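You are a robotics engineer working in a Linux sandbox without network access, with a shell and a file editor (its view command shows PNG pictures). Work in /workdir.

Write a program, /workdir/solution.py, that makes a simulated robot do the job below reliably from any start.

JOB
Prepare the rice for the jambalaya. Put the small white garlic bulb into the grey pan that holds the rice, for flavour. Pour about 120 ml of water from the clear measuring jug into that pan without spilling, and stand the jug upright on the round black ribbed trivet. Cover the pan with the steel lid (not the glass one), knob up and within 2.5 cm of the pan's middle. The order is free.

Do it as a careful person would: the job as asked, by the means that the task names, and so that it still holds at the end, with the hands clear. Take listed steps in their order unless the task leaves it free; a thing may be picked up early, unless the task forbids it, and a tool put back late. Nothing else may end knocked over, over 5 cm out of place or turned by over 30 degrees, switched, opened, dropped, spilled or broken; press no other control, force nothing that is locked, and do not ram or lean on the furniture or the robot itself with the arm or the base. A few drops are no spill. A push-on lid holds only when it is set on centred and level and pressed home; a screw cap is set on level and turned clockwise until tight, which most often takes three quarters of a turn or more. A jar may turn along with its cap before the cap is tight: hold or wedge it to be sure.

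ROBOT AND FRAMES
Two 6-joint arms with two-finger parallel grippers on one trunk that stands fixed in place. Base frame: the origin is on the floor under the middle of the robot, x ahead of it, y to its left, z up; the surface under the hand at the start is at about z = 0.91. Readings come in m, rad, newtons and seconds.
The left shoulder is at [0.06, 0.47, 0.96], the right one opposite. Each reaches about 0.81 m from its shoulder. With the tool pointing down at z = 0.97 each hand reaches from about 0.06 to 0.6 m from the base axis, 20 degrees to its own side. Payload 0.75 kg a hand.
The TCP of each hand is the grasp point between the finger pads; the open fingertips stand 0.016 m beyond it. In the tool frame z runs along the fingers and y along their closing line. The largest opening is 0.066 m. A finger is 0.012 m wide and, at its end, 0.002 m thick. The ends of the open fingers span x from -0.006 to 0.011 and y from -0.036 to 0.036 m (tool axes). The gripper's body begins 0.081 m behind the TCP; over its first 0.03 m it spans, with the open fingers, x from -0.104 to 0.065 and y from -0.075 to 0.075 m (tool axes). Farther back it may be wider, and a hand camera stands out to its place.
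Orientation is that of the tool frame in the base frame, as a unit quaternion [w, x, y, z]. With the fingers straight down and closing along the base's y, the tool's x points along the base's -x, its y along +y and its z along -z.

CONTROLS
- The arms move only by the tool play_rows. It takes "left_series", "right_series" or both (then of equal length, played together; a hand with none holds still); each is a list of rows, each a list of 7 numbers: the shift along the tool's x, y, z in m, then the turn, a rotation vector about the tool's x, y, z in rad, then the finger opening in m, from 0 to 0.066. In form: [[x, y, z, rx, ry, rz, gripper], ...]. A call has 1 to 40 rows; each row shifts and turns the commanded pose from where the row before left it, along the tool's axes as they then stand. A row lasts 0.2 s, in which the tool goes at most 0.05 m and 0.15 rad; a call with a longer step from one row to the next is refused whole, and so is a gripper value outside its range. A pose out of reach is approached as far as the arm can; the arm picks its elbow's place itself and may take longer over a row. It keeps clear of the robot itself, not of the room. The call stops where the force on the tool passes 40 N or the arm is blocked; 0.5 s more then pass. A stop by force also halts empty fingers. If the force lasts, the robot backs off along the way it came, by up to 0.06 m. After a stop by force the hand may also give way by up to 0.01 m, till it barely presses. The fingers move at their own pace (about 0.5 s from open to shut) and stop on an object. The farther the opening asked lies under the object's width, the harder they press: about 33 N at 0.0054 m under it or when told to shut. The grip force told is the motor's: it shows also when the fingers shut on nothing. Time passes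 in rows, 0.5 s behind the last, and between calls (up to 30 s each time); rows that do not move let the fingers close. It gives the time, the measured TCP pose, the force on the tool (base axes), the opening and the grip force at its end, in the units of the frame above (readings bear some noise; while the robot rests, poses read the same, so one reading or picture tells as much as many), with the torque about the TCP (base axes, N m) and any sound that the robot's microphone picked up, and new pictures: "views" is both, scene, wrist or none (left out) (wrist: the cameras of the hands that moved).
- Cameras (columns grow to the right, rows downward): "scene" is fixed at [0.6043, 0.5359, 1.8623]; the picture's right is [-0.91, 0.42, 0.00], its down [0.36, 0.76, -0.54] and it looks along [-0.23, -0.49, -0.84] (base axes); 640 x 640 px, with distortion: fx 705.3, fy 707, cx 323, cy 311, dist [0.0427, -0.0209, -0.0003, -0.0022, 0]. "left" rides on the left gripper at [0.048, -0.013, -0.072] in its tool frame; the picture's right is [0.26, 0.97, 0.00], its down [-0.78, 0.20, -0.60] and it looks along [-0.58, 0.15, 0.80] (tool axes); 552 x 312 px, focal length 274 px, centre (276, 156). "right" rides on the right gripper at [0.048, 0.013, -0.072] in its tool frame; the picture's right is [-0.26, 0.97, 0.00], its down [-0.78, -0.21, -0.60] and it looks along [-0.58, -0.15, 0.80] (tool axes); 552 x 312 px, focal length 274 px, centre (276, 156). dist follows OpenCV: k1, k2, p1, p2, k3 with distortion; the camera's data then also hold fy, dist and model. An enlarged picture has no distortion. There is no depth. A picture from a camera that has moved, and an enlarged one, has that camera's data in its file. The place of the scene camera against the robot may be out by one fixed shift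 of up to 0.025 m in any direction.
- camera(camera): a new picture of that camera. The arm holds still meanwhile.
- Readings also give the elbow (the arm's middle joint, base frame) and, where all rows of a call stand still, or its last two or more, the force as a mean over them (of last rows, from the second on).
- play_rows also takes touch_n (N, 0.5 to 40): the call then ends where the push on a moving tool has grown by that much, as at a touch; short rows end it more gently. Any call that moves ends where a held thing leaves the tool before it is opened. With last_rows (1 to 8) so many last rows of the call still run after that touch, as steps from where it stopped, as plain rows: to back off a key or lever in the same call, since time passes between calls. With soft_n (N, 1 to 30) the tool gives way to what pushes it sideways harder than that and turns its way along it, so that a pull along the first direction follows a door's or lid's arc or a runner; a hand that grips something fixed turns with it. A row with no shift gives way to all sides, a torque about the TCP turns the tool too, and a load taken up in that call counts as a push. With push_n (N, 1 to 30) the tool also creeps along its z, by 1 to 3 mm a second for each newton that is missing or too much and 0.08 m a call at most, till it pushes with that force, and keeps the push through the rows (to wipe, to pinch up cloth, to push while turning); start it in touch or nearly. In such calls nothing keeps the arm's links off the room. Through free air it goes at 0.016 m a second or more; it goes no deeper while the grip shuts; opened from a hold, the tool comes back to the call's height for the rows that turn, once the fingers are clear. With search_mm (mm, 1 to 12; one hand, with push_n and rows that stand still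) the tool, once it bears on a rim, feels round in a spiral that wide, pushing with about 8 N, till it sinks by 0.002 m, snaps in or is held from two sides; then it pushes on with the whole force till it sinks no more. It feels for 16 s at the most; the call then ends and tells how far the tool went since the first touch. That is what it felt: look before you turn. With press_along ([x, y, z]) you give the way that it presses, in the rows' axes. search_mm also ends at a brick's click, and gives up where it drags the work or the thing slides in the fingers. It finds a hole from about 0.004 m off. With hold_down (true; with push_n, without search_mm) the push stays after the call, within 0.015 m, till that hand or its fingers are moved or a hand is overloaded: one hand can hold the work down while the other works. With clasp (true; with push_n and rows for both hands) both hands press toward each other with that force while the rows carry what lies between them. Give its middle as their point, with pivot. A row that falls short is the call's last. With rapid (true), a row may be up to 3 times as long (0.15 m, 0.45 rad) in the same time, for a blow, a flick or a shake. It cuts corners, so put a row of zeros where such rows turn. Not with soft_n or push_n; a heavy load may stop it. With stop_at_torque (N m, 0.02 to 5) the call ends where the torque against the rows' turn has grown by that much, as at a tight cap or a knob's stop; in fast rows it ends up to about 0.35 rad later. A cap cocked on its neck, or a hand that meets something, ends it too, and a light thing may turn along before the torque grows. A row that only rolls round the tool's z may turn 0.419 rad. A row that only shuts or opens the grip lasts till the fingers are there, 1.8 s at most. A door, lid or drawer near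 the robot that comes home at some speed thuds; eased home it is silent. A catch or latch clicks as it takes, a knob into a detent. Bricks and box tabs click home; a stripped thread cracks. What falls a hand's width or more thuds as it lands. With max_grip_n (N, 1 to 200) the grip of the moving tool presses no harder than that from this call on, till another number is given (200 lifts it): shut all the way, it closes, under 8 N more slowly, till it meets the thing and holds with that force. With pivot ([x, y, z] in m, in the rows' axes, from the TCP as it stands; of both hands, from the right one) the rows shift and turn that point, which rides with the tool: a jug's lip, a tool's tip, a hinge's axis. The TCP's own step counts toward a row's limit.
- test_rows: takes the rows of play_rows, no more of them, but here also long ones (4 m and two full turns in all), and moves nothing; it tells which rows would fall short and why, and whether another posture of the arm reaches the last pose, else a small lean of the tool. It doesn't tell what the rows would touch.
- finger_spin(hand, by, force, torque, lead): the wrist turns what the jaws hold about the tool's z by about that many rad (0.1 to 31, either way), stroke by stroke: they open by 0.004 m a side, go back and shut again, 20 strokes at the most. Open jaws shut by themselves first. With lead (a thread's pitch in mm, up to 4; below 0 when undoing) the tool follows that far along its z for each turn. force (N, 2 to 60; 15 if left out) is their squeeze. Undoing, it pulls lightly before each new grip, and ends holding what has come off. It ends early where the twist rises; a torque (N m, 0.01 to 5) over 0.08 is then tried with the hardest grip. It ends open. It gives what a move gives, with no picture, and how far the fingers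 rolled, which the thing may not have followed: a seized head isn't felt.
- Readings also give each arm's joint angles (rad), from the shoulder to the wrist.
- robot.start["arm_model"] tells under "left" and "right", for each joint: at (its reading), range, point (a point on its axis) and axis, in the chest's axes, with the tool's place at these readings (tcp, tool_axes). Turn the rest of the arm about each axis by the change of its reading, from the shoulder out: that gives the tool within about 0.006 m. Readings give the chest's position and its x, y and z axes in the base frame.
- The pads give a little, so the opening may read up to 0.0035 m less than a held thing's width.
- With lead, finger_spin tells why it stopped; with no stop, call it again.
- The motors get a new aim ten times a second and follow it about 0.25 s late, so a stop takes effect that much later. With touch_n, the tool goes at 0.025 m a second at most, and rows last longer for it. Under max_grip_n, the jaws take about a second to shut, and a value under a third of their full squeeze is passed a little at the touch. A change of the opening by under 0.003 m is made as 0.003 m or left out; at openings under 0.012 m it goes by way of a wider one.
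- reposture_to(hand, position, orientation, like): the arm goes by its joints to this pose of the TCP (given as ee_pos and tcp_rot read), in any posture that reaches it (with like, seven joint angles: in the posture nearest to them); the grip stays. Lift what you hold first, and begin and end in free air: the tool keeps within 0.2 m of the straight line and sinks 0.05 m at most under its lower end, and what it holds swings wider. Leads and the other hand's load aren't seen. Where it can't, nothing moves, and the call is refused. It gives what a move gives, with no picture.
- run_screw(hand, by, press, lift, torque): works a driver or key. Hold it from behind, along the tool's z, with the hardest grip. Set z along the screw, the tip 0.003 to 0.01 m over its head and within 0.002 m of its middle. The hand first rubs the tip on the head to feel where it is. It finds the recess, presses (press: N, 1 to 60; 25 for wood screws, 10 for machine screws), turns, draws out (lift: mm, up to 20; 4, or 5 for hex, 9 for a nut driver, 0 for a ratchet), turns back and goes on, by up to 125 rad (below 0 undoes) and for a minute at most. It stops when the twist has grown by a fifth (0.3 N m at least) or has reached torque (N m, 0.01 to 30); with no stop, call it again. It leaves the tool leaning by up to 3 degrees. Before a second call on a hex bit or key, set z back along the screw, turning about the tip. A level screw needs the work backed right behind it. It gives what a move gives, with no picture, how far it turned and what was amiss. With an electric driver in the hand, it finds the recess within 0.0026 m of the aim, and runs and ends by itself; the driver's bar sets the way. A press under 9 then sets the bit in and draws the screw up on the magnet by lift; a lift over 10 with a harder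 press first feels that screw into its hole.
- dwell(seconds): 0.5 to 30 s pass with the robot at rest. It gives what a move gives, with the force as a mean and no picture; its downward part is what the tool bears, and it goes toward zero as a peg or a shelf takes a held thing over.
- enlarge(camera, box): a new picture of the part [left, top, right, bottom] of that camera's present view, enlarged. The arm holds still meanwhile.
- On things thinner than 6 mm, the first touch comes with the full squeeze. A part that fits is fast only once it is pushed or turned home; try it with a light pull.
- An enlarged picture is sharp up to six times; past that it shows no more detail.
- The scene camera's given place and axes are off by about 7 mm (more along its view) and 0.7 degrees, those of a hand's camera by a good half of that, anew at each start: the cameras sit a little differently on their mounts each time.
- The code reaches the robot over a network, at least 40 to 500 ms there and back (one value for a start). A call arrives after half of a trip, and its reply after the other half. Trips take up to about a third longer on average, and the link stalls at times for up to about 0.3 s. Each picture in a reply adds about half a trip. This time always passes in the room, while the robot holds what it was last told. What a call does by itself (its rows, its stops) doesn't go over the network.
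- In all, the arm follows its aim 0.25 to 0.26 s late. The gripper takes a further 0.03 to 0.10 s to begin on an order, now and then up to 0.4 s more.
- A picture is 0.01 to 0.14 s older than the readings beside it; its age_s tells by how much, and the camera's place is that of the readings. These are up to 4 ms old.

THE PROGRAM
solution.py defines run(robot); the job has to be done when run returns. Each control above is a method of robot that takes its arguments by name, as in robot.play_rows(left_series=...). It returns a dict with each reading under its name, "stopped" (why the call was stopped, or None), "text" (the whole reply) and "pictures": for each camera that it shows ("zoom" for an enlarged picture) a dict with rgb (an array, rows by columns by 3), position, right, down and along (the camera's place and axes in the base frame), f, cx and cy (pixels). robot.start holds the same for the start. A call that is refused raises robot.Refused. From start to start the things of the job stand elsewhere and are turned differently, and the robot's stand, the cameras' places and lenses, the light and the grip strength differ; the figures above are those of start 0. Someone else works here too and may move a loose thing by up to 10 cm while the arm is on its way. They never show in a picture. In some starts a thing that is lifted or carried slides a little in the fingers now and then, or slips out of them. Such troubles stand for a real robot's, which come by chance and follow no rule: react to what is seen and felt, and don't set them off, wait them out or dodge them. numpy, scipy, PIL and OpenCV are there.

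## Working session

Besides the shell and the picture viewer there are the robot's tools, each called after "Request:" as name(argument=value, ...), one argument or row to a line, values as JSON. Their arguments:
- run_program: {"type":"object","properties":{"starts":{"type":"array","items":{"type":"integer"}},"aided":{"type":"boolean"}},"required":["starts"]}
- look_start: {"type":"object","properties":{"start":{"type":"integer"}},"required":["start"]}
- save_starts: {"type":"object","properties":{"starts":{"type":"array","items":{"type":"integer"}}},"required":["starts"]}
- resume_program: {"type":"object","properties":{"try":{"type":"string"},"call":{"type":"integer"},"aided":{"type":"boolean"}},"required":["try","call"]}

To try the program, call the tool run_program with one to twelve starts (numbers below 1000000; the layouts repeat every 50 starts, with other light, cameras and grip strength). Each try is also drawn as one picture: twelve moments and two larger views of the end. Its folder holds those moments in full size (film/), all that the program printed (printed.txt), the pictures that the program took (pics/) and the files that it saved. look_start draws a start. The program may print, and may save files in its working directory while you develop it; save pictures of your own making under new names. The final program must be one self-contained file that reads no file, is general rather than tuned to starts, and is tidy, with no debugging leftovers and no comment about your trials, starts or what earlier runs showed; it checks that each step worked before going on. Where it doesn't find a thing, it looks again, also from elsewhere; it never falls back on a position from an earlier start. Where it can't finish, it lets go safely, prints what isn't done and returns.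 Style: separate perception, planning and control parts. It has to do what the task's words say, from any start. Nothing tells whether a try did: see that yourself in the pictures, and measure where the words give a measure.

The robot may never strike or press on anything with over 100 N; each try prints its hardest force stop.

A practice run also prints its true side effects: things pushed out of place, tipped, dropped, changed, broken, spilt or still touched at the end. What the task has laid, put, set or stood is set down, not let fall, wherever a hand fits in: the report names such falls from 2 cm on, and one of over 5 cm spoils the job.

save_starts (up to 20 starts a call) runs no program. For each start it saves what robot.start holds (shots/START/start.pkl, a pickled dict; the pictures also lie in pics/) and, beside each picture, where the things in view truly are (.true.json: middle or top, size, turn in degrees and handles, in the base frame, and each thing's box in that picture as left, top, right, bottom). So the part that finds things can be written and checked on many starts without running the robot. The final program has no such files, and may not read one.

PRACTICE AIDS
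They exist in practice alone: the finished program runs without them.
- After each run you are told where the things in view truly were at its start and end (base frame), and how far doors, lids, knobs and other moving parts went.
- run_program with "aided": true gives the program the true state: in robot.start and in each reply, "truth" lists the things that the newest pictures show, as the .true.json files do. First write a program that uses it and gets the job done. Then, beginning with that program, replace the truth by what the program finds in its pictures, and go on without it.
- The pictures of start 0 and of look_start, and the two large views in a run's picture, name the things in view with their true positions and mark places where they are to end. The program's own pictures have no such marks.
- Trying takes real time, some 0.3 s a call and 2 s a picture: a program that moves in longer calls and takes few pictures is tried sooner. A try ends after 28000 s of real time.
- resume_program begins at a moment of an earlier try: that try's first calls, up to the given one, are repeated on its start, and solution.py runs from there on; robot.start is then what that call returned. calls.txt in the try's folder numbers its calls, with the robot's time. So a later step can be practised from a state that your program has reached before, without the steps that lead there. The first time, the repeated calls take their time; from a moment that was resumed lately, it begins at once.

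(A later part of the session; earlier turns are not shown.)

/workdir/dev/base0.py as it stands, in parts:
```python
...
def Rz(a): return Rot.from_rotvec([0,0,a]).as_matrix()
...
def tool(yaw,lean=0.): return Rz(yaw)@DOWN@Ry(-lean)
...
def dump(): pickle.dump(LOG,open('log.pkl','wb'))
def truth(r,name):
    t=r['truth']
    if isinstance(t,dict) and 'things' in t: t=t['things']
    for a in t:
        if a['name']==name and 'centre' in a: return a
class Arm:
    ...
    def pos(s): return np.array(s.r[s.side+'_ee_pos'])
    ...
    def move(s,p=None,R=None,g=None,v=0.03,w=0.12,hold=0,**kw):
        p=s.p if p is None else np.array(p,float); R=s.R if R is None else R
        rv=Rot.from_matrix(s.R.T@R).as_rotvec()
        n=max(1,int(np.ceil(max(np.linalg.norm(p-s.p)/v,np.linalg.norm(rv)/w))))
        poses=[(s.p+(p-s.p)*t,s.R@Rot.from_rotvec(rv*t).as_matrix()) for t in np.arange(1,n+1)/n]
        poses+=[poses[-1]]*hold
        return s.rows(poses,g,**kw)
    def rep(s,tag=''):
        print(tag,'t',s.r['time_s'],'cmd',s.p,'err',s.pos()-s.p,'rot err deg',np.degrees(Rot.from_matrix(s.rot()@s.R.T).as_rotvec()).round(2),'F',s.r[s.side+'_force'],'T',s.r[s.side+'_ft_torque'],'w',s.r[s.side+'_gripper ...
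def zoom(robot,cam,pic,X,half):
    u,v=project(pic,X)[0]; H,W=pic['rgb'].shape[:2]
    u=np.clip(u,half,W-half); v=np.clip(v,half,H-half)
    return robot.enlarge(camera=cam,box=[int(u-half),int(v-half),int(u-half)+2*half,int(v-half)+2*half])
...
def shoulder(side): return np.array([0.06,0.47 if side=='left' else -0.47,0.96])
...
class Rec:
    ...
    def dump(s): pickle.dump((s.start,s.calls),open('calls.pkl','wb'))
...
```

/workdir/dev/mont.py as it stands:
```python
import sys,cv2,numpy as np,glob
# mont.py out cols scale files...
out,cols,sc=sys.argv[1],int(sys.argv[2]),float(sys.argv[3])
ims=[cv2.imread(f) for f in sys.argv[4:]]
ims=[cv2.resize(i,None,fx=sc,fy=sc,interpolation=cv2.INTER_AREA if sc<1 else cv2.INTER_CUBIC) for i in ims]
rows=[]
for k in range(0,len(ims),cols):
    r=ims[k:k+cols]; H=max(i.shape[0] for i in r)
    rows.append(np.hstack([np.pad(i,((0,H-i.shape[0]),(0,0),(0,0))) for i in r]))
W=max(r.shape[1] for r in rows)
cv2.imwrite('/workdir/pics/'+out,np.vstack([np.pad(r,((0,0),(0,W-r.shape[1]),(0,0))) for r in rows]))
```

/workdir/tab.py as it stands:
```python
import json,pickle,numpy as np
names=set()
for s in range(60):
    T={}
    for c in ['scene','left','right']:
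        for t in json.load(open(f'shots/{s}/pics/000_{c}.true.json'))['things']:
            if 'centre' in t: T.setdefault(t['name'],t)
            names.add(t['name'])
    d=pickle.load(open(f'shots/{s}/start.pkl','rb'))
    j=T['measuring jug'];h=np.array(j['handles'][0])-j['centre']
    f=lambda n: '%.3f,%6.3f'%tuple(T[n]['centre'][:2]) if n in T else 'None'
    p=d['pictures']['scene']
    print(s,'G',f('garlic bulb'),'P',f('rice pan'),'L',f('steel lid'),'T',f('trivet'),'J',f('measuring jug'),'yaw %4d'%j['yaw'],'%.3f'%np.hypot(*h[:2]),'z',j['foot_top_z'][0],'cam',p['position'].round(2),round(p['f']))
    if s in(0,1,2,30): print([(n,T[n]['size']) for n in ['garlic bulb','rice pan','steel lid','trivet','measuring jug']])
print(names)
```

View /workdir/pics/a.png

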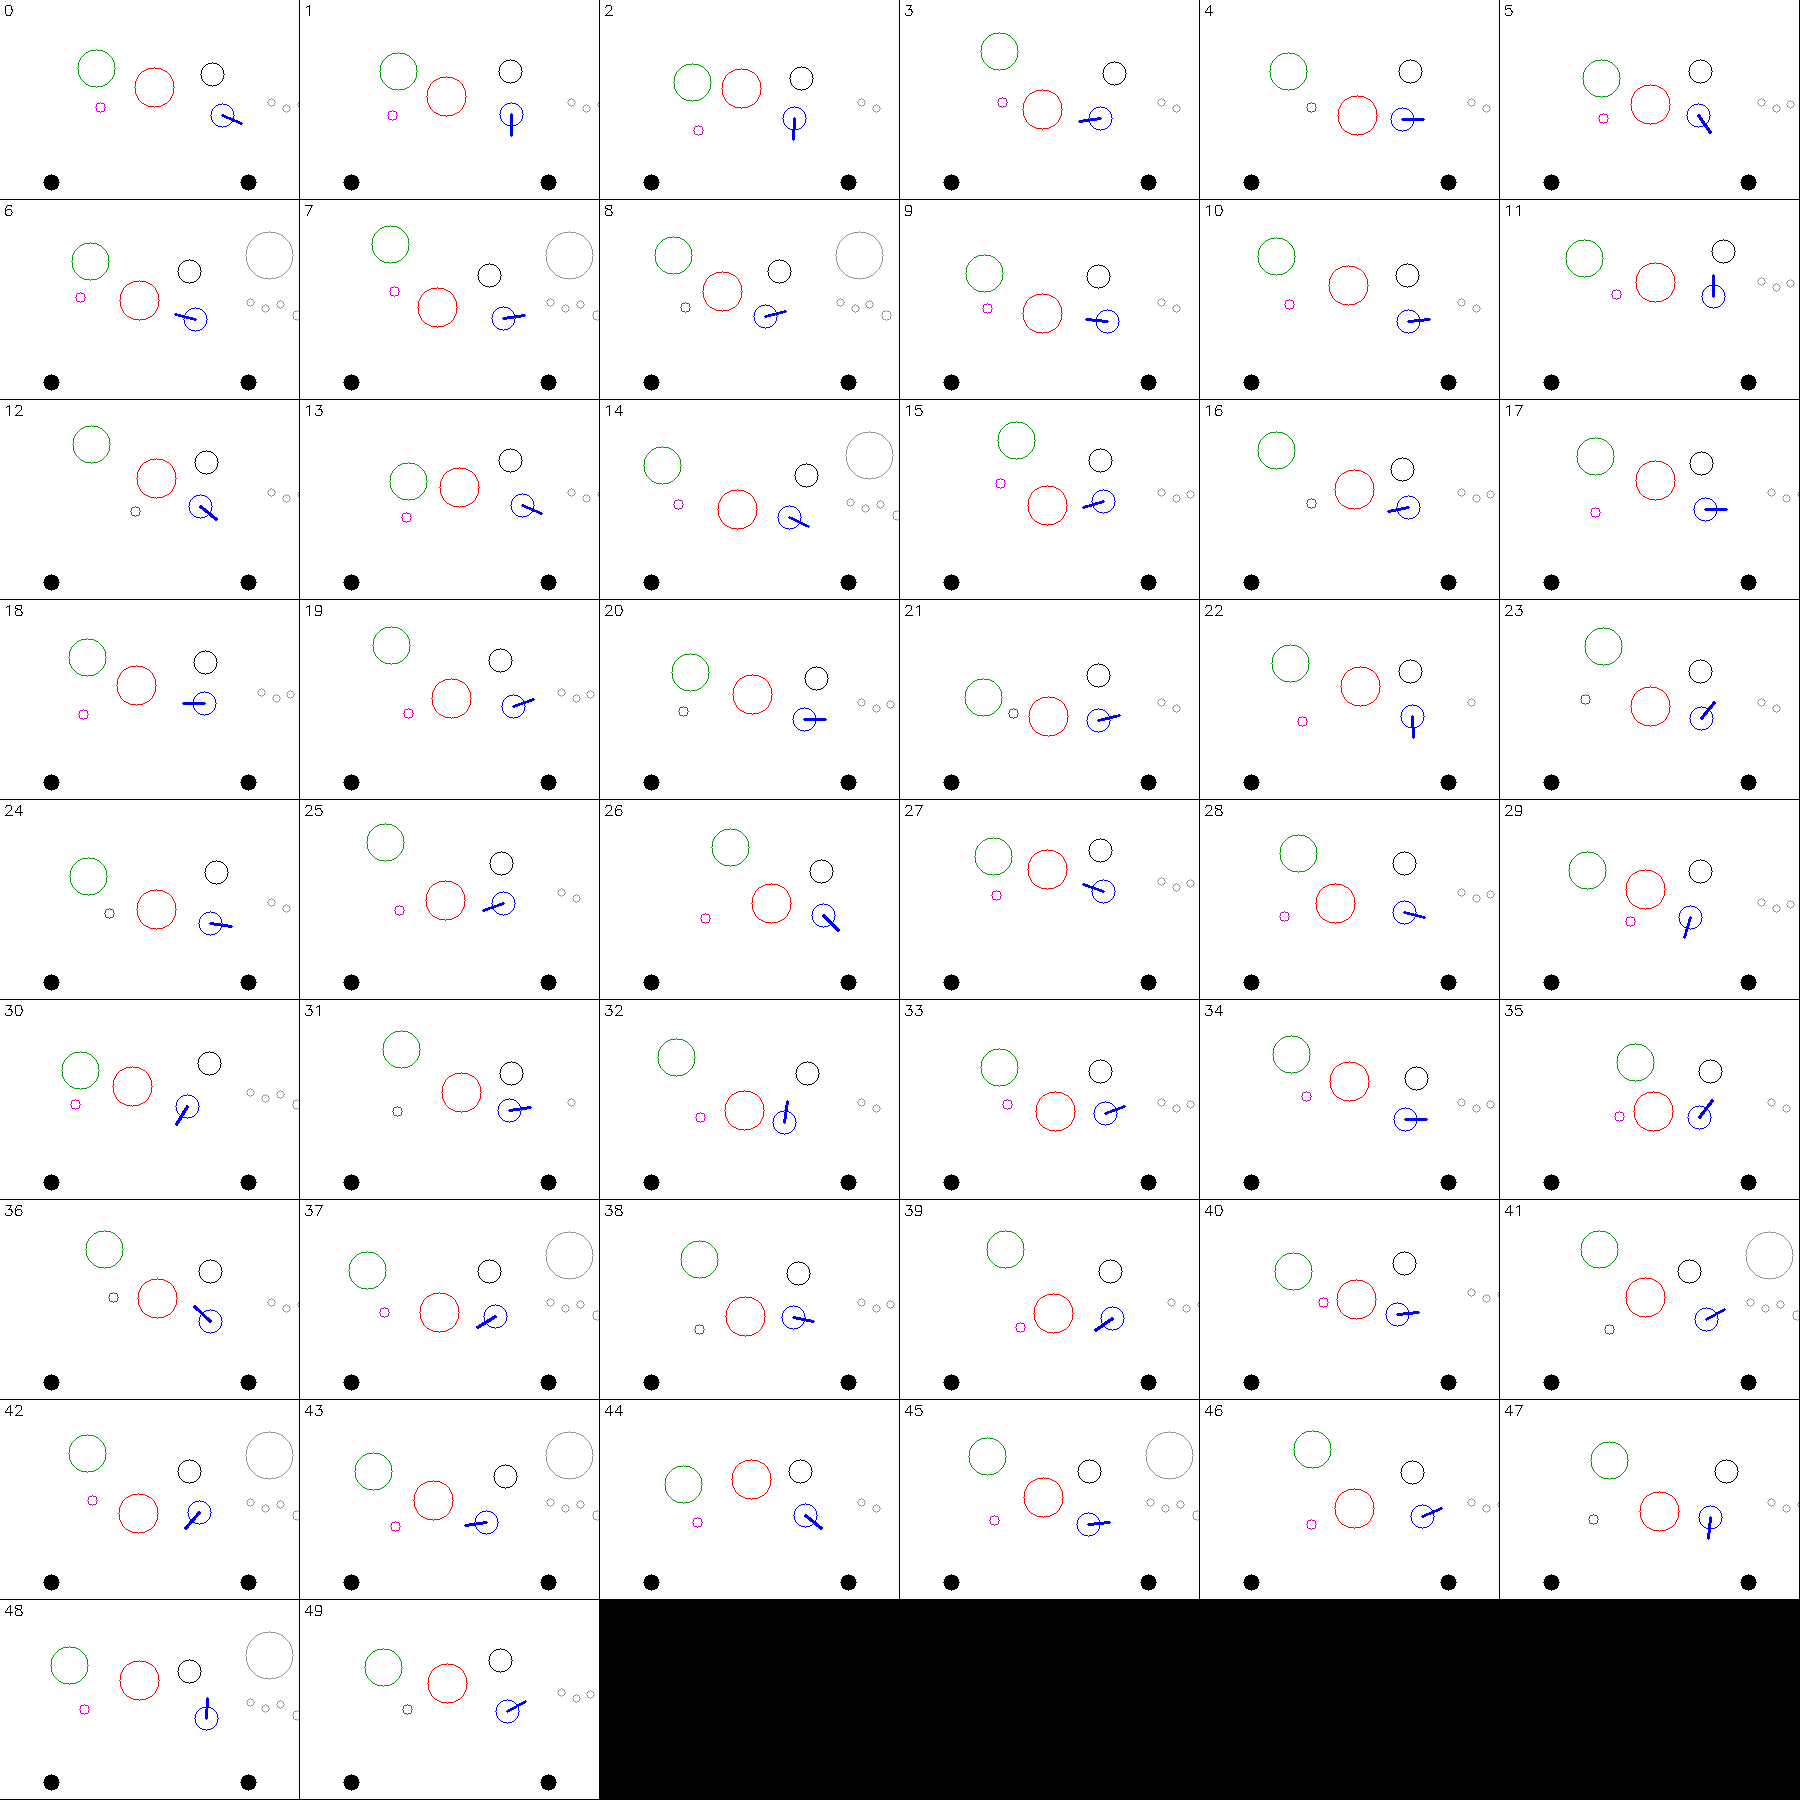

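```bash
cd /workdir
cat > dev/e8.py <<'E'
def run(robot):
    robot=Rec(robot); st=robot.start; sc=st['pictures']['scene']
    B=Arm(robot,'left'); A=Arm(robot,'right')
    P=np.array(truth(st,'rice pan')['centre']); P[2]=1.014
    G=np.array(truth(st,'garlic bulb')['centre']); G[2]=0.91
    L=np.array(truth(st,'steel lid')['centre']); L[2]=0.957
    sh=shoulder('left'); hd=lambda X: np.arctan2(X[1]-sh[1],X[0]-sh[0])
    # pictures of garlic and lid on the way
    R=tool(hd(G),np.radians(10))
    for d in (0.14,0.07,0.035):
        p=G+[0,0,0.025]-R[:,2]*d
        B.move(p,R,hold=1); B.move(B.p+(p-B.pos()),hold=1,views='wrist')
    B.move(B.p+[0,0,0.12])
    R=tool(hd(L),np.radians(40))
    for d in (0.14,0.06,0.03):
        p=L-R[:,2]*d
        B.move(p,R,hold=1); B.move(B.p+(p-B.pos()),hold=1,views='wrist')
    B.move(B.p+[0,0,0.14])
    for lean,off in ((30,0.0),(30,0.03),(15,-0.02)):
        R=tool(hd(P),np.radians(lean)); h=Rz(hd(P))[:,0]; p=P+h*off+[0,0,0.02]
        B.move(p,R,g=0.056,hold=1); B.move(B.p+(p-B.pos()),hold=1,views='wrist')
        B.move(B.p+[0,0,-0.095],v=0.005,touch_n=8,views='scene'); print('PAN',lean,off,B.r['stopped'],B.pos()-P,truth(B.r,'rice pan')['centre']); B.rep()
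        zoom(robot,'scene',sc,P+[0,0,0.04]-h*0.04,110)
        B.move(B.p+[0,0,0.1])
    R=tool(0,np.radians(70)); p=np.array([0.5,0.5,1.0])
    B.move(p+[0,0,0.12],R); B.move(p,R,hold=1); B.move(B.p+[0,0,-0.09],v=0.005,touch_n=8); print('COUNTER',B.r['stopped'],B.pos()); B.rep()
    B.move(B.p+[0,0,0.1])
    robot.dump()
E
cat dev/base0.py dev/e8.py > solution.py; python tab.py | sed -n '4,7p;22,26p' | cut -c1-120
```

```text
[('garlic bulb', [0.056, 0.056, 0.051]), ('rice pan', [0.193, 0.193, 0.104]), ('steel lid', [0.182, 0.177, 0.054]), ('tr
2 G 0.309, 0.247 P 0.509, 0.040 L 0.535, 0.273 T 0.557,-0.247 J 0.350,-0.212 yaw  177 0.080 z 0.91 cam [ 0.95 -0.85  1.8
[('garlic bulb', [0.056, 0.056, 0.051]), ('rice pan', [0.193, 0.193, 0.104]), ('steel lid', [0.182, 0.177, 0.054]), ('tr
3 G 0.441, 0.224 P 0.407, 0.037 L 0.685, 0.241 T 0.580,-0.305 J 0.361,-0.228 yaw   98 0.081 z 0.91 cam [ 0.68 -0.6   1.8
18 G 0.381, 0.316 P 0.520, 0.062 L 0.653, 0.298 T None J 0.434,-0.248 yaw   89 0.080 z 0.91 cam [0.54 0.52 1.88] 638
19 G 0.389, 0.200 P 0.461,-0.006 L 0.714, 0.278 T None J 0.424,-0.314 yaw  -70 0.080 z 0.91 cam [0.51 0.91 2.04] 872
20 G 0.400, 0.317 P 0.480,-0.013 L 0.585, 0.281 T 0.556,-0.319 J 0.359,-0.271 yaw  -90 0.080 z 0.91 cam [1.11 0.69 1.97]
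21 G 0.387, 0.174 P 0.375, 0.006 L 0.463, 0.315 T 0.568,-0.230 J 0.357,-0.245 yaw  -76 0.080 z 0.91 cam [ 0.59 -0.48  1.
22 G 0.352, 0.228 P 0.515,-0.048 L 0.625, 0.281 T 0.590,-0.290 J 0.362,-0.297 yaw -177 0.080 z 0.91 cam [ 0.73 -0.9   1.
```

Request:
run_program(
  starts=[3,21],
  aided=true,
)

```text
start 3: the program ran to its end; ended at 57 s after 33 calls; force stops 0; side effects: rice pan was pushed out of place; picture: runs/012_start3/film.png
truly, at the start (base frame, m): garlic bulb middle [0.441, 0.224, 0.936], turned -173.0 degrees; rice pan middle [0.407, 0.037, 0.962], turned 103.0 degrees; measuring jug middle [0.361, -0.228, 0.982], turned 98.0 degrees; trivet top [0.58, -0.305, 0.928], turned -90.0 degrees; steel lid middle [0.685, 0.241, 0.937], turned 23.0 degrees; rice pan rim top [0.407, 0.037, 1.014], turned 103.0 degrees; lid middle [0.44, -0.53, 1.004], turned 90.0 degrees; lid middle [0.41, -0.6, 1.004], turned 90.0 degrees; oregano jar middle [0.44, -0.53, 0.96], turned 90.0 degrees; paprika jar middle [0.41, -0.6, 0.96], turned 90.0 degrees; pepper mill middle [0.38, -0.75, 1.0], turned 90.0 degrees; trivet middle [0.58, -0.305, 0.919], turned -90.0 degrees; hot sauce bottle middle [0.4, -0.85, 1.001], turned 90.0 degrees
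truly, at the end (base frame, m): garlic bulb middle [0.441, 0.224, 0.936], turned -173.0 degrees; rice pan middle [0.299, -0.017, 0.962], turned 91.0 degrees; measuring jug middle [0.361, -0.228, 0.982], turned 98.0 degrees; trivet top [0.58, -0.305, 0.928], turned -90.0 degrees; steel lid middle [0.685, 0.241, 0.937], turned 23.0 degrees; rice pan rim top [0.299, -0.017, 1.014], turned 91.0 degrees; lid middle [0.44, -0.53, 1.004], turned 90.0 degrees; lid middle [0.41, -0.6, 1.004], turned 90.0 degrees; oregano jar middle [0.44, -0.53, 0.96], turned 90.0 degrees; paprika jar middle [0.41, -0.6, 0.96], turned 90.0 degrees; pepper mill middle [0.38, -0.75, 1.0], turned 90.0 degrees; trivet middle [0.58, -0.305, 0.919], turned -90.0 degrees; hot sauce bottle middle [0.4, -0.85, 1.001], turned 90.0 degrees; lid middle [0.63, 0.87, 0.976], turned -180.0 degrees
truly, parts that move: kitchen timer's dial turns from 0 (shut) to 355 (open) degrees: 0 at the start, 0 to 0 on the way, 0 at the end
  [14 play_rows] ['left hand out of reach, approached as far as the arm can: row 5 (row 5: the arm is stretched; short by 0.008 m and 0.0 rad)']
  [17 play_rows] ["stopped in row 5 (left hand): the force on the tool changed by as much as was asked; the commanded pose now lies on the row's line, as far along as the tool got"]
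PAN 30 0.0 stopped in row 5 (left hand): the force on the tool changed by as much as was asked; the commanded pose now lies on the row's line, as far along as the tool got [0.0016 0.0007 0.0216] [0.3, -0.018, 0.963]
 t 28.3 cmd [0.3966 0.0327 0.9372] err [0.012  0.005  0.0984] rot err deg [-2.12 -2.63  1.19] F [-2.8, 4.7, -3.0] T [-0.36, -0.17, -0.07] w 0.056 0.0 q [0.902, 0.305, 0.0, 1.349, -0.035, 0.908, 0.038]
  [22 play_rows] ["stopped in row 6 (left hand): the force on the tool changed by as much as was asked; the commanded pose now lies on the row's line, as far along as the tool got"]
PAN 30 0.03 stopped in row 6 (left hand): the force on the tool changed by as much as was asked; the commanded pose now lies on the row's line, as far along as the tool got [ 0.031  -0.0296  0.0017] [0.299, -0.018, 0.962]
 t 35.5 cmd [0.421  0.0034 0.8341] err [0.017  0.004  0.1816] rot err deg [-2.62 -2.94  2.02] F [-5.6, 8.5, -5.9] T [-0.38, -0.09, 0.02] w 0.056 0.0 q [0.894, 0.461, 0.0, 1.18, -0.033, 0.911, 0.042]
  [25 play_rows] ['left hand out of reach, approached as far as the arm can: row 2 (row 2: the arm is stretched; short by 0.005 m and 0.017 rad)']
  [27 play_rows] ["stopped in row 5 (left hand): the force on the tool changed by as much as was asked; the commanded pose now lies on the row's line, as far along as the tool got"]
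PAN 15 -0.02 stopped in row 5 (left hand): the force on the tool changed by as much as was asked; the commanded pose now lies on the row's line, as far along as the tool got [ 0.0131 -0.0057  0.012 ] [0.3, -0.017, 0.964]
 t 42.6 cmd [0.3734 0.0704 0.813 ] err [ 0.0467 -0.0391  0.213 ] rot err deg [-9.62 -9.01  2.27] F [-1.3, 4.4, -2.3] T [-0.35, -0.1, -0.06] w 0.0557 0.0 q [0.894, 0.407, 0.0, 1.197, -0.035, 1.047, 0.045]
COUNTER None [0.5181 0.478  1.0733]
 t 55.3 cmd [0.5  0.5  0.91] err [ 0.0181 -0.022   0.1633] rot err deg [-10.82  -9.38   2.24] F [1.9, 1.9, 7.4] T [0.06, 0.4, 0.02] w 0.056 0.1 q [-0.04, -0.176, 0.0, 2.293, 2.997, 0.365, -2.822]

start 21: the program ran to its end; ended at 60 s after 33 calls; force stops 0; side effects: none; picture: runs/012_start21/film.png
truly, at the start (base frame, m): garlic bulb middle [0.387, 0.174, 0.936], turned 104.0 degrees; rice pan middle [0.375, 0.006, 0.962], turned 87.0 degrees; measuring jug middle [0.357, -0.245, 0.982], turned -76.0 degrees; trivet top [0.568, -0.23, 0.928], turned 0.0 degrees; steel lid middle [0.463, 0.315, 0.937], turned 0.0 degrees; rice pan rim top [0.375, 0.006, 1.014], turned 87.0 degrees; lid middle [0.44, -0.53, 1.004], turned 90.0 degrees; lid middle [0.41, -0.6, 1.004], turned 90.0 degrees; oregano jar middle [0.44, -0.53, 0.96], turned 90.0 degrees; paprika jar middle [0.41, -0.6, 0.96], turned 90.0 degrees; pepper mill middle [0.38, -0.75, 1.0], turned 90.0 degrees; hot sauce bottle middle [0.4, -0.85, 1.001], turned 90.0 degrees; trivet middle [0.568, -0.23, 0.919], turned 0.0 degrees
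truly, at the end (base frame, m): garlic bulb middle [0.387, 0.174, 0.936], turned 104.0 degrees; rice pan middle [0.372, 0.006, 0.962], turned 86.0 degrees; measuring jug middle [0.357, -0.245, 0.982], turned -76.0 degrees; trivet top [0.568, -0.23, 0.928], turned 0.0 degrees; steel lid middle [0.547, 0.343, 0.937], turned 0.0 degrees; rice pan rim top [0.372, 0.006, 1.014], turned 86.0 degrees; lid middle [0.44, -0.53, 1.004], turned 90.0 degrees; lid middle [0.41, -0.6, 1.004], turned 90.0 degrees; oregano jar middle [0.44, -0.53, 0.96], turned 90.0 degrees; paprika jar middle [0.41, -0.6, 0.96], turned 90.0 degrees; pepper mill middle [0.38, -0.75, 1.0], turned 90.0 degrees; lid middle [0.63, 0.87, 0.976], turned -180.0 degrees; hot sauce bottle middle [0.4, -0.85, 1.001], turned 90.0 degrees; trivet middle [0.568, -0.23, 0.919], turned 0.0 degrees; food box middle [0.63, 0.87, 0.944], turned -180.0 degrees; onion middle [0.4, 0.89, 0.949], turned 90.0 degrees
  [17 play_rows] ["stopped in row 14 (left hand): the force on the tool changed by as much as was asked; the commanded pose now lies on the row's line, as far along as the tool got"]
PAN 30 0.0 stopped in row 14 (left hand): the force on the tool changed by as much as was asked; the commanded pose now lies on the row's line, as far along as the tool got [-0.0004 -0.0013 -0.0337] [0.375, 0.006, 0.962]
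 t 28.4 cmd [0.374  0.0033 0.9444] err [0.0006 0.0014 0.0359] rot err deg [ 0.76 -0.21 -0.16] F [-5.7, 8.0, -4.0] T [-0.2, -0.22, 0.01] w 0.056 0.1 q [0.981, 0.391, 0.0, 1.382, -0.016, 0.853, 0.007]
  [22 play_rows] ["stopped in row 18 (left hand): the force on the tool changed by as much as was asked; the commanded pose now lies on the row's line, as far along as the tool got"]
PAN 30 0.03 stopped in row 18 (left hand): the force on the tool changed by as much as was asked; the commanded pose now lies on the row's line, as far along as the tool got [ 0.0178 -0.0224 -0.0523] [0.374, 0.006, 0.962]
 t 37.1 cmd [ 0.3938 -0.0186  0.8993] err [-0.001   0.0022  0.0624] rot err deg [0.99 0.12 0.12] F [-8.7, 12.4, -4.8] T [-0.39, -0.15, -0.04] w 0.056 0.0 q [0.974, 0.506, 0.0, 1.255, -0.01, 0.871, 0.002]
  [27 play_rows] ["stopped in row 17 (left hand): the force on the tool changed by as much as was asked; the commanded pose now lies on the row's line, as far along as the tool got"]
PAN 15 -0.02 stopped in row 17 (left hand): the force on the tool changed by as much as was asked; the commanded pose now lies on the row's line, as far along as the tool got [-0.0105  0.0166 -0.0549] [0.373, 0.006, 0.963]
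 t 46.1 cmd [0.3631 0.0211 0.8688] err [0.0014 0.0015 0.0903] rot err deg [ 0.73 -0.07  0.23] F [-4.5, 3.6, -0.7] T [0.03, -0.03, 0.0] w 0.056 0.0 q [0.977, 0.494, 0.0, 1.222, -0.012, 1.175, 0.009]
COUNTER None [0.5003 0.5003 1.0129]
 t 58.5 cmd [0.5  0.5  0.91] err [0.0003 0.0003 0.1029] rot err deg [ 0.19 -0.05  0.13] F [0.8, 0.2, 7.8] T [0.08, 0.45, 0.07] w 0.056 0.0 q [-0.119, -0.138, 0.0, 2.372, 2.796, 0.332, -2.857]
```

```bash
cd /workdir && ls runs/012_start21/pics | grep png | tr '\n' ' '; python dev/mont.py a.png 3 0.8 runs/012_start21/pics/*zoom*.png;  python dev/mont.py b.png 4 0.7 runs/012_start21/pics/0[0-9][0-9]_left.png runs/012_start3/pics/0[0-9][0-9]_left.png
```

```text
000_left.png 000_right.png 000_scene.png 002_left.png 005_left.png 007_left.png 011_left.png 013_left.png 016_left.png 020_left.png 021_scene.png 022_zoom.png 025_left.png 026_scene.png 027_zoom.png 030_left.png 031_scene.png 032_zoom.png 
```

View /workdir/pics/a.png

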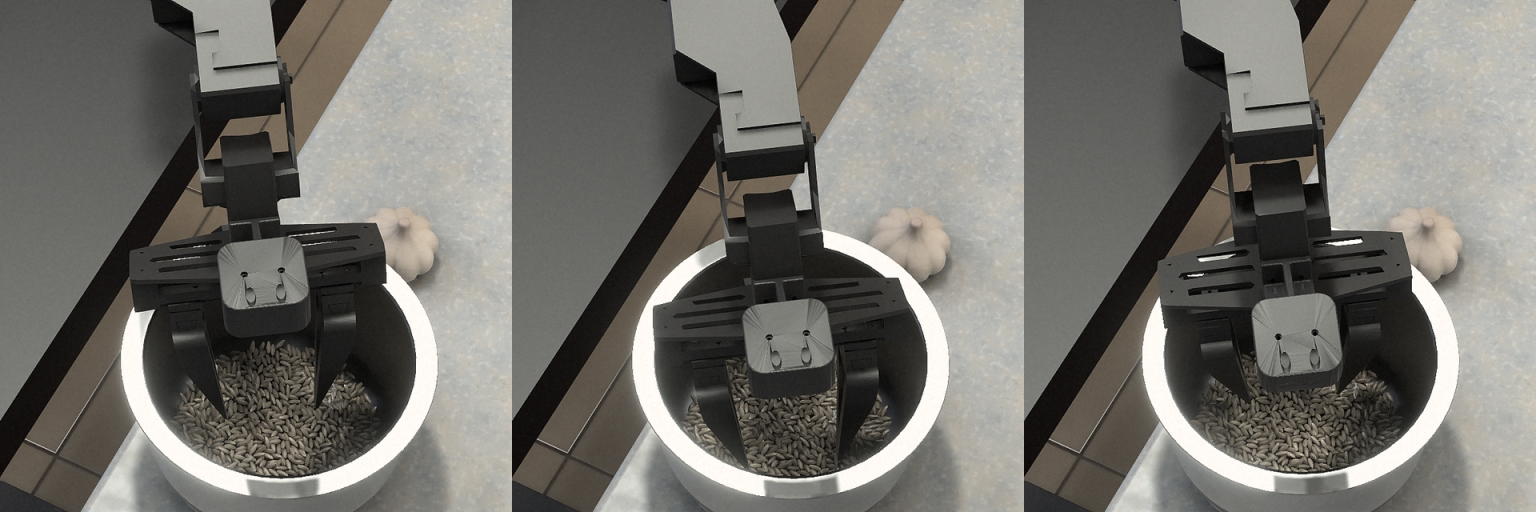

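View /workdir/pics/b.png

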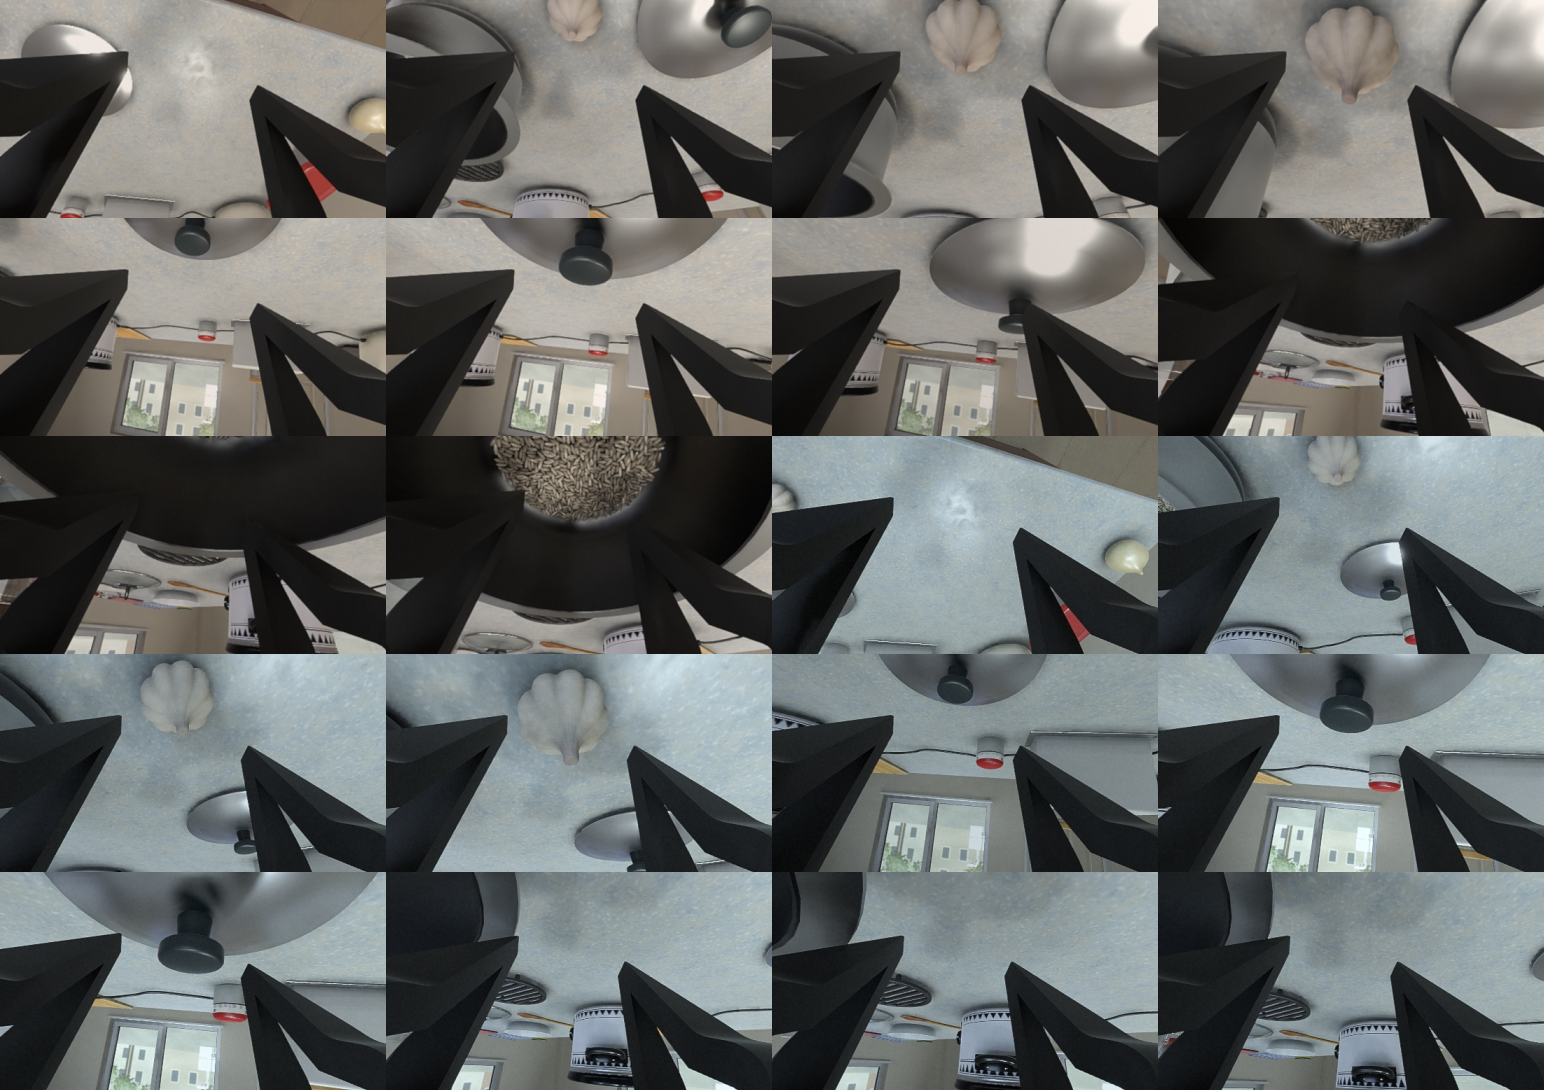

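```bash
cd /workdir && cat > dev/t.py <<'E'
exec(open('/workdir/dev/lib.py').read())
for run in ['012_start3','012_start21']:
  st,C=pickle.load(open(f'runs/{run}/calls.pkl','rb'))
  for n,name,kw,r in C[:19]:
    if 'left_ee_pos' in r:
        T={t['name']:t['centre'] for t in r.get('truth',[]) if 'centre' in t}
        print(n,r['time_s'],len(kw['left_series']),r['left_ee_pos'],r['left_force'],r['left_joint angles'],T.get('rice pan'),T.get('steel lid'))
E
python dev/t.py
```

```text
1 2.9 11 [0.4174, 0.24, 1.0714] [-15.0, 9.7, -7.9] [0.574, 0.113, 0.0, 1.401, -0.005, 1.463, 0.009] [0.407, 0.037, 0.962] [0.685, 0.241, 0.937]
2 4.0 2 [0.4221, 0.2359, 1.0724] [-15.1, 10.7, -9.6] [0.576, 0.129, 0.0, 1.377, -0.005, 1.463, 0.009] [0.407, 0.037, 0.962] [0.685, 0.241, 0.937]
3 5.7 4 [0.4305, 0.23, 1.0076] [1.2, -2.0, 7.7] [0.576, 0.166, 0.0, 1.546, -0.005, 1.248, 0.007] [0.407, 0.037, 0.962] [0.685, 0.241, 0.937]
4 6.8 2 [0.4305, 0.2309, 1.0034] [1.3, -2.9, 7.3] [0.576, 0.168, 0.0, 1.559, -0.005, 1.236, 0.005] [0.407, 0.037, 0.962] [0.685, 0.241, 0.937]
5 8.3 3 [0.4362, 0.2269, 0.9736] [1.8, -2.9, 6.8] [0.576, 0.208, 0.0, 1.602, -0.005, 1.15, 0.005] [0.407, 0.037, 0.962] [0.685, 0.241, 0.937]
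6 9.4 2 [0.4362, 0.2276, 0.9697] [3.0, -2.8, 7.2] [0.574, 0.211, 0.0, 1.613, -0.005, 1.136, 0.005] [0.407, 0.037, 0.962] [0.685, 0.241, 0.937]
7 11.3 5 [0.4367, 0.2281, 1.0702] [-4.2, 3.6, -9.7] [0.572, 0.206, 0.0, 1.276, -0.005, 1.513, 0.003] [0.407, 0.037, 0.962] [0.685, 0.241, 0.937]
8 13.5 7 [0.5993, 0.2713, 1.0642] [-9.4, 3.4, -0.1] [0.354, 0.307, 0.0, 1.297, -0.007, 0.846, -0.005] [0.407, 0.037, 0.962] [0.685, 0.241, 0.937]
9 14.7 2 [0.6004, 0.2727, 1.0624] [-17.1, 5.9, -5.4] [0.351, 0.311, 0.0, 1.295, -0.005, 0.846, -0.002] [0.407, 0.037, 0.962] [0.685, 0.241, 0.937]
10 16.3 4 [0.6464, 0.2552, 0.9991] [-21.9, 7.6, -3.6] [0.353, 0.522, 0.0, 1.171, -0.005, 0.77, -0.002] [0.407, 0.037, 0.962] [0.685, 0.241, 0.937]
11 17.5 2 [0.65, 0.2539, 1.0041] [-23.4, 9.1, -4.8] [0.353, 0.529, 0.0, 1.145, -0.005, 0.777, -0.002] [0.407, 0.037, 0.962] [0.685, 0.241, 0.937]
12 18.9 3 [0.6651, 0.2481, 0.9764] [-24.0, 7.0, -2.7] [0.353, 0.613, 0.0, 1.091, -0.005, 0.759, -0.002] [0.407, 0.037, 0.962] [0.685, 0.241, 0.937]
13 20.1 2 [0.6679, 0.2474, 0.98] [-25.0, 8.3, -3.9] [0.353, 0.62, 0.0, 1.07, -0.005, 0.764, -0.002] [0.407, 0.037, 0.962] [0.685, 0.241, 0.937]
14 22.0 5 [0.6686, 0.2483, 1.1179] [-14.6, 5.8, -6.4] [0.351, 0.792, 0.0, 0.284, -0.005, 1.367, 0.0] [0.407, 0.037, 0.962] [0.685, 0.241, 0.937]
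15 25.4 13 [0.4174, 0.0413, 1.0358] [7.0, -4.1, 9.9] [0.881, 0.332, 0.0, 1.299, -0.019, 0.96, 0.012] [0.31, -0.016, 0.962] [0.685, 0.241, 0.937]
16 26.5 2 [0.4076, 0.0372, 1.0356] [15.9, -12.8, 18.8] [0.902, 0.321, 0.0, 1.316, -0.028, 0.955, 0.033] [0.3, -0.019, 0.962] [0.685, 0.241, 0.937]
17 28.3 19 [0.4086, 0.0377, 1.0356] [-2.8, 4.7, -3.0] [0.902, 0.305, 0.0, 1.349, -0.035, 0.908, 0.038] [0.3, -0.018, 0.963] [0.685, 0.241, 0.937]
19 30.3 4 [0.4021, 0.0448, 1.1391] [-14.6, 18.5, -13.8] [0.906, 0.3, 0.0, 1.012, -0.033, 1.246, 0.031] [0.299, -0.019, 0.962] [0.685, 0.241, 0.937]
1 2.8 11 [0.3676, 0.1925, 1.0709] [-9.4, 9.9, -5.3] [0.738, 0.077, 0.0, 1.45, -0.009, 1.454, 0.003] [0.375, 0.006, 0.962] [0.463, 0.315, 0.937]
2 3.9 2 [0.3704, 0.1895, 1.0728] [-10.1, 10.3, -7.2] [0.738, 0.086, 0.0, 1.433, -0.009, 1.454, 0.002] [0.375, 0.006, 0.962] [0.463, 0.315, 0.937]
3 5.4 4 [0.3789, 0.1816, 1.0062] [0.3, -2.4, 6.4] [0.74, 0.133, 0.0, 1.593, -0.009, 1.241, 0.0] [0.375, 0.006, 0.962] [0.463, 0.315, 0.937]
4 6.5 2 [0.378, 0.1822, 1.0032] [2.5, -0.8, 5.7] [0.738, 0.133, 0.0, 1.604, -0.009, 1.232, 0.0] [0.375, 0.006, 0.962] [0.463, 0.315, 0.937]
5 7.9 3 [0.3828, 0.1778, 0.9724] [0.3, -2.2, 6.4] [0.738, 0.175, 0.0, 1.653, -0.009, 1.14, 0.0] [0.375, 0.006, 0.962] [0.463, 0.315, 0.937]
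6 8.9 2 [0.3824, 0.1782, 0.9696] [1.2, -2.0, 6.8] [0.738, 0.175, 0.0, 1.662, -0.009, 1.131, 0.0] [0.375, 0.006, 0.962] [0.463, 0.315, 0.937]
7 10.5 4 [0.3842, 0.1767, 1.0703] [-0.7, 1.3, -7.1] [0.738, 0.171, 0.0, 1.323, -0.009, 1.504, 0.002] [0.375, 0.006, 0.962] [0.463, 0.315, 0.937]
8 12.6 7 [0.381, 0.3453, 1.0598] [9.7, -6.9, 6.1] [0.374, -0.456, 0.0, 2.162, -0.007, 0.754, 0.002] [0.375, 0.006, 0.962] [0.463, 0.315, 0.937]
9 13.7 2 [0.3791, 0.3473, 1.0624] [6.6, -4.9, -2.0] [0.368, -0.466, 0.0, 2.162, -0.002, 0.763, -0.005] [0.375, 0.006, 0.962] [0.463, 0.315, 0.937]
10 15.2 4 [0.4277, 0.328, 1.0051] [-0.1, 0.4, 6.8] [0.368, -0.243, 0.0, 2.182, -0.002, 0.504, -0.005] [0.375, 0.006, 0.962] [0.463, 0.315, 0.937]
11 16.3 2 [0.4269, 0.3285, 1.0025] [0.7, -1.6, 6.4] [0.368, -0.243, 0.0, 2.189, -0.002, 0.497, -0.005] [0.375, 0.006, 0.962] [0.463, 0.315, 0.937]
12 17.5 2 [0.4415, 0.3223, 0.9777] [-9.2, 3.8, -0.9] [0.37, -0.152, 0.0, 2.183, -0.002, 0.422, -0.007] [0.375, 0.006, 0.962] [0.518, 0.334, 0.937]
13 18.6 2 [0.4461, 0.3213, 0.9811] [-11.4, 3.1, -3.9] [0.368, -0.145, 0.0, 2.168, -0.002, 0.422, -0.007] [0.375, 0.006, 0.962] [0.547, 0.343, 0.937]
14 20.3 5 [0.451, 0.3203, 1.1089] [2.4, -1.2, -6.9] [0.367, -0.215, 0.0, 1.785, -0.003, 0.899, -0.003] [0.375, 0.006, 0.962] [0.547, 0.343, 0.937]
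15 23.6 13 [0.376, 0.0087, 1.0286] [-9.9, 15.4, -6.5] [0.976, 0.363, 0.0, 1.264, -0.016, 1.005, 0.007] [0.375, 0.006, 0.962] [0.547, 0.343, 0.937]
16 24.7 2 [0.3751, 0.0051, 1.0342] [-9.9, 16.1, -7.2] [0.981, 0.372, 0.0, 1.23, -0.016, 1.03, 0.007] [0.375, 0.006, 0.962] [0.547, 0.343, 0.937]
17 28.4 19 [0.3746, 0.0047, 0.9803] [-5.7, 8.0, -4.0] [0.981, 0.391, 0.0, 1.382, -0.016, 0.853, 0.007] [0.375, 0.006, 0.962] [0.547, 0.343, 0.937]
19 30.1 4 [0.3747, 0.0032, 1.0743] [-5.3, 8.5, -8.3] [0.983, 0.393, 0.0, 1.061, -0.014, 1.192, 0.009] [0.375, 0.006, 0.962] [0.547, 0.343, 0.937]
```

View /workdir/runs/012_start3/film.png

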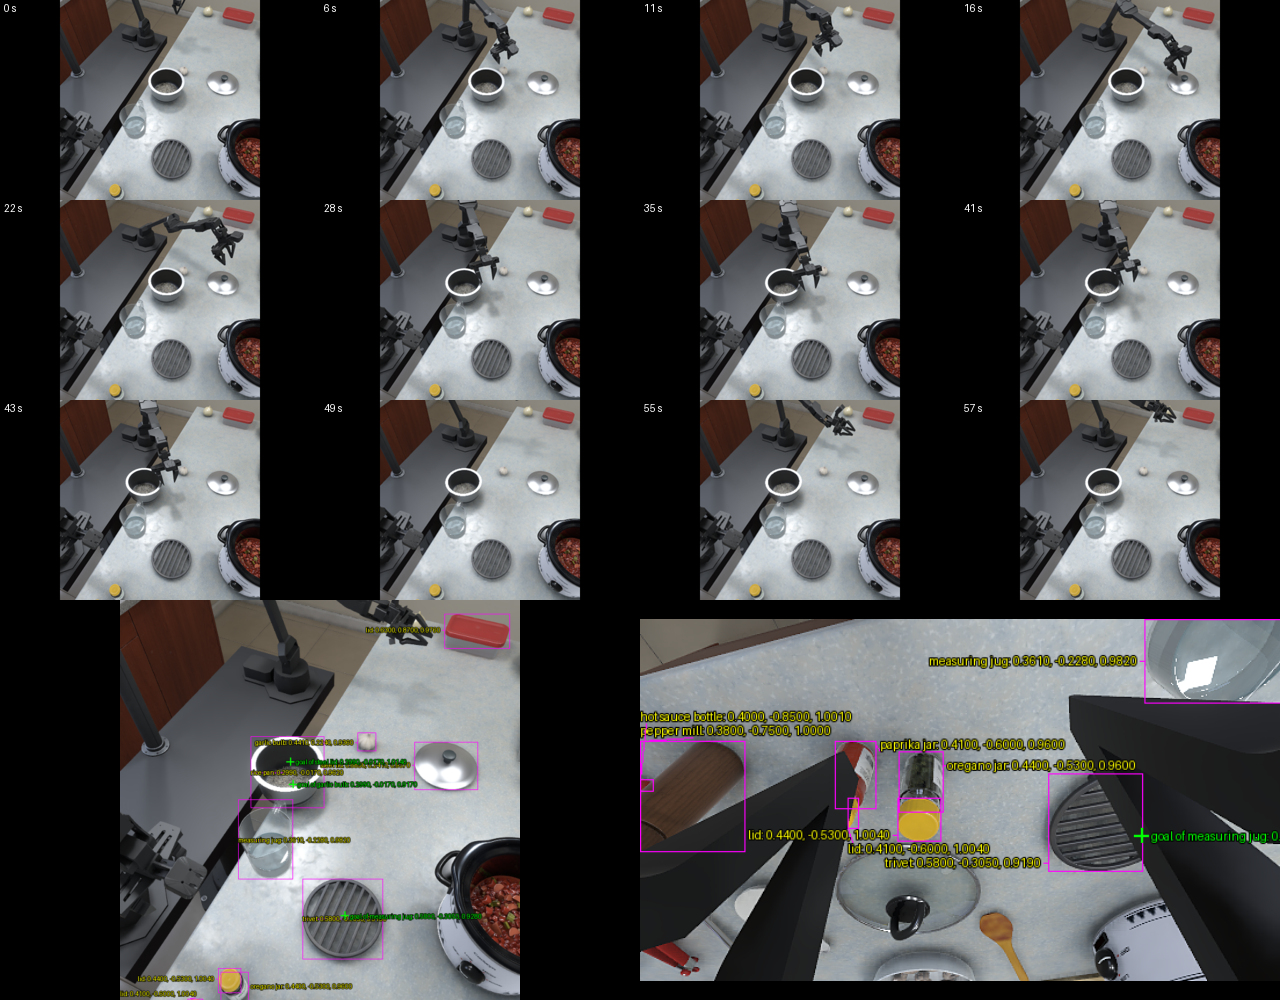

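```bash
cd /workdir
python dev/mont.py a.png 2 1.4 runs/007_start6/pics/001_zoom.png runs/007_start24/pics/001_zoom.png runs/007_start10/pics/001_zoom.png runs/007_start33/pics/001_zoom.png
```

```text
(no output)
```

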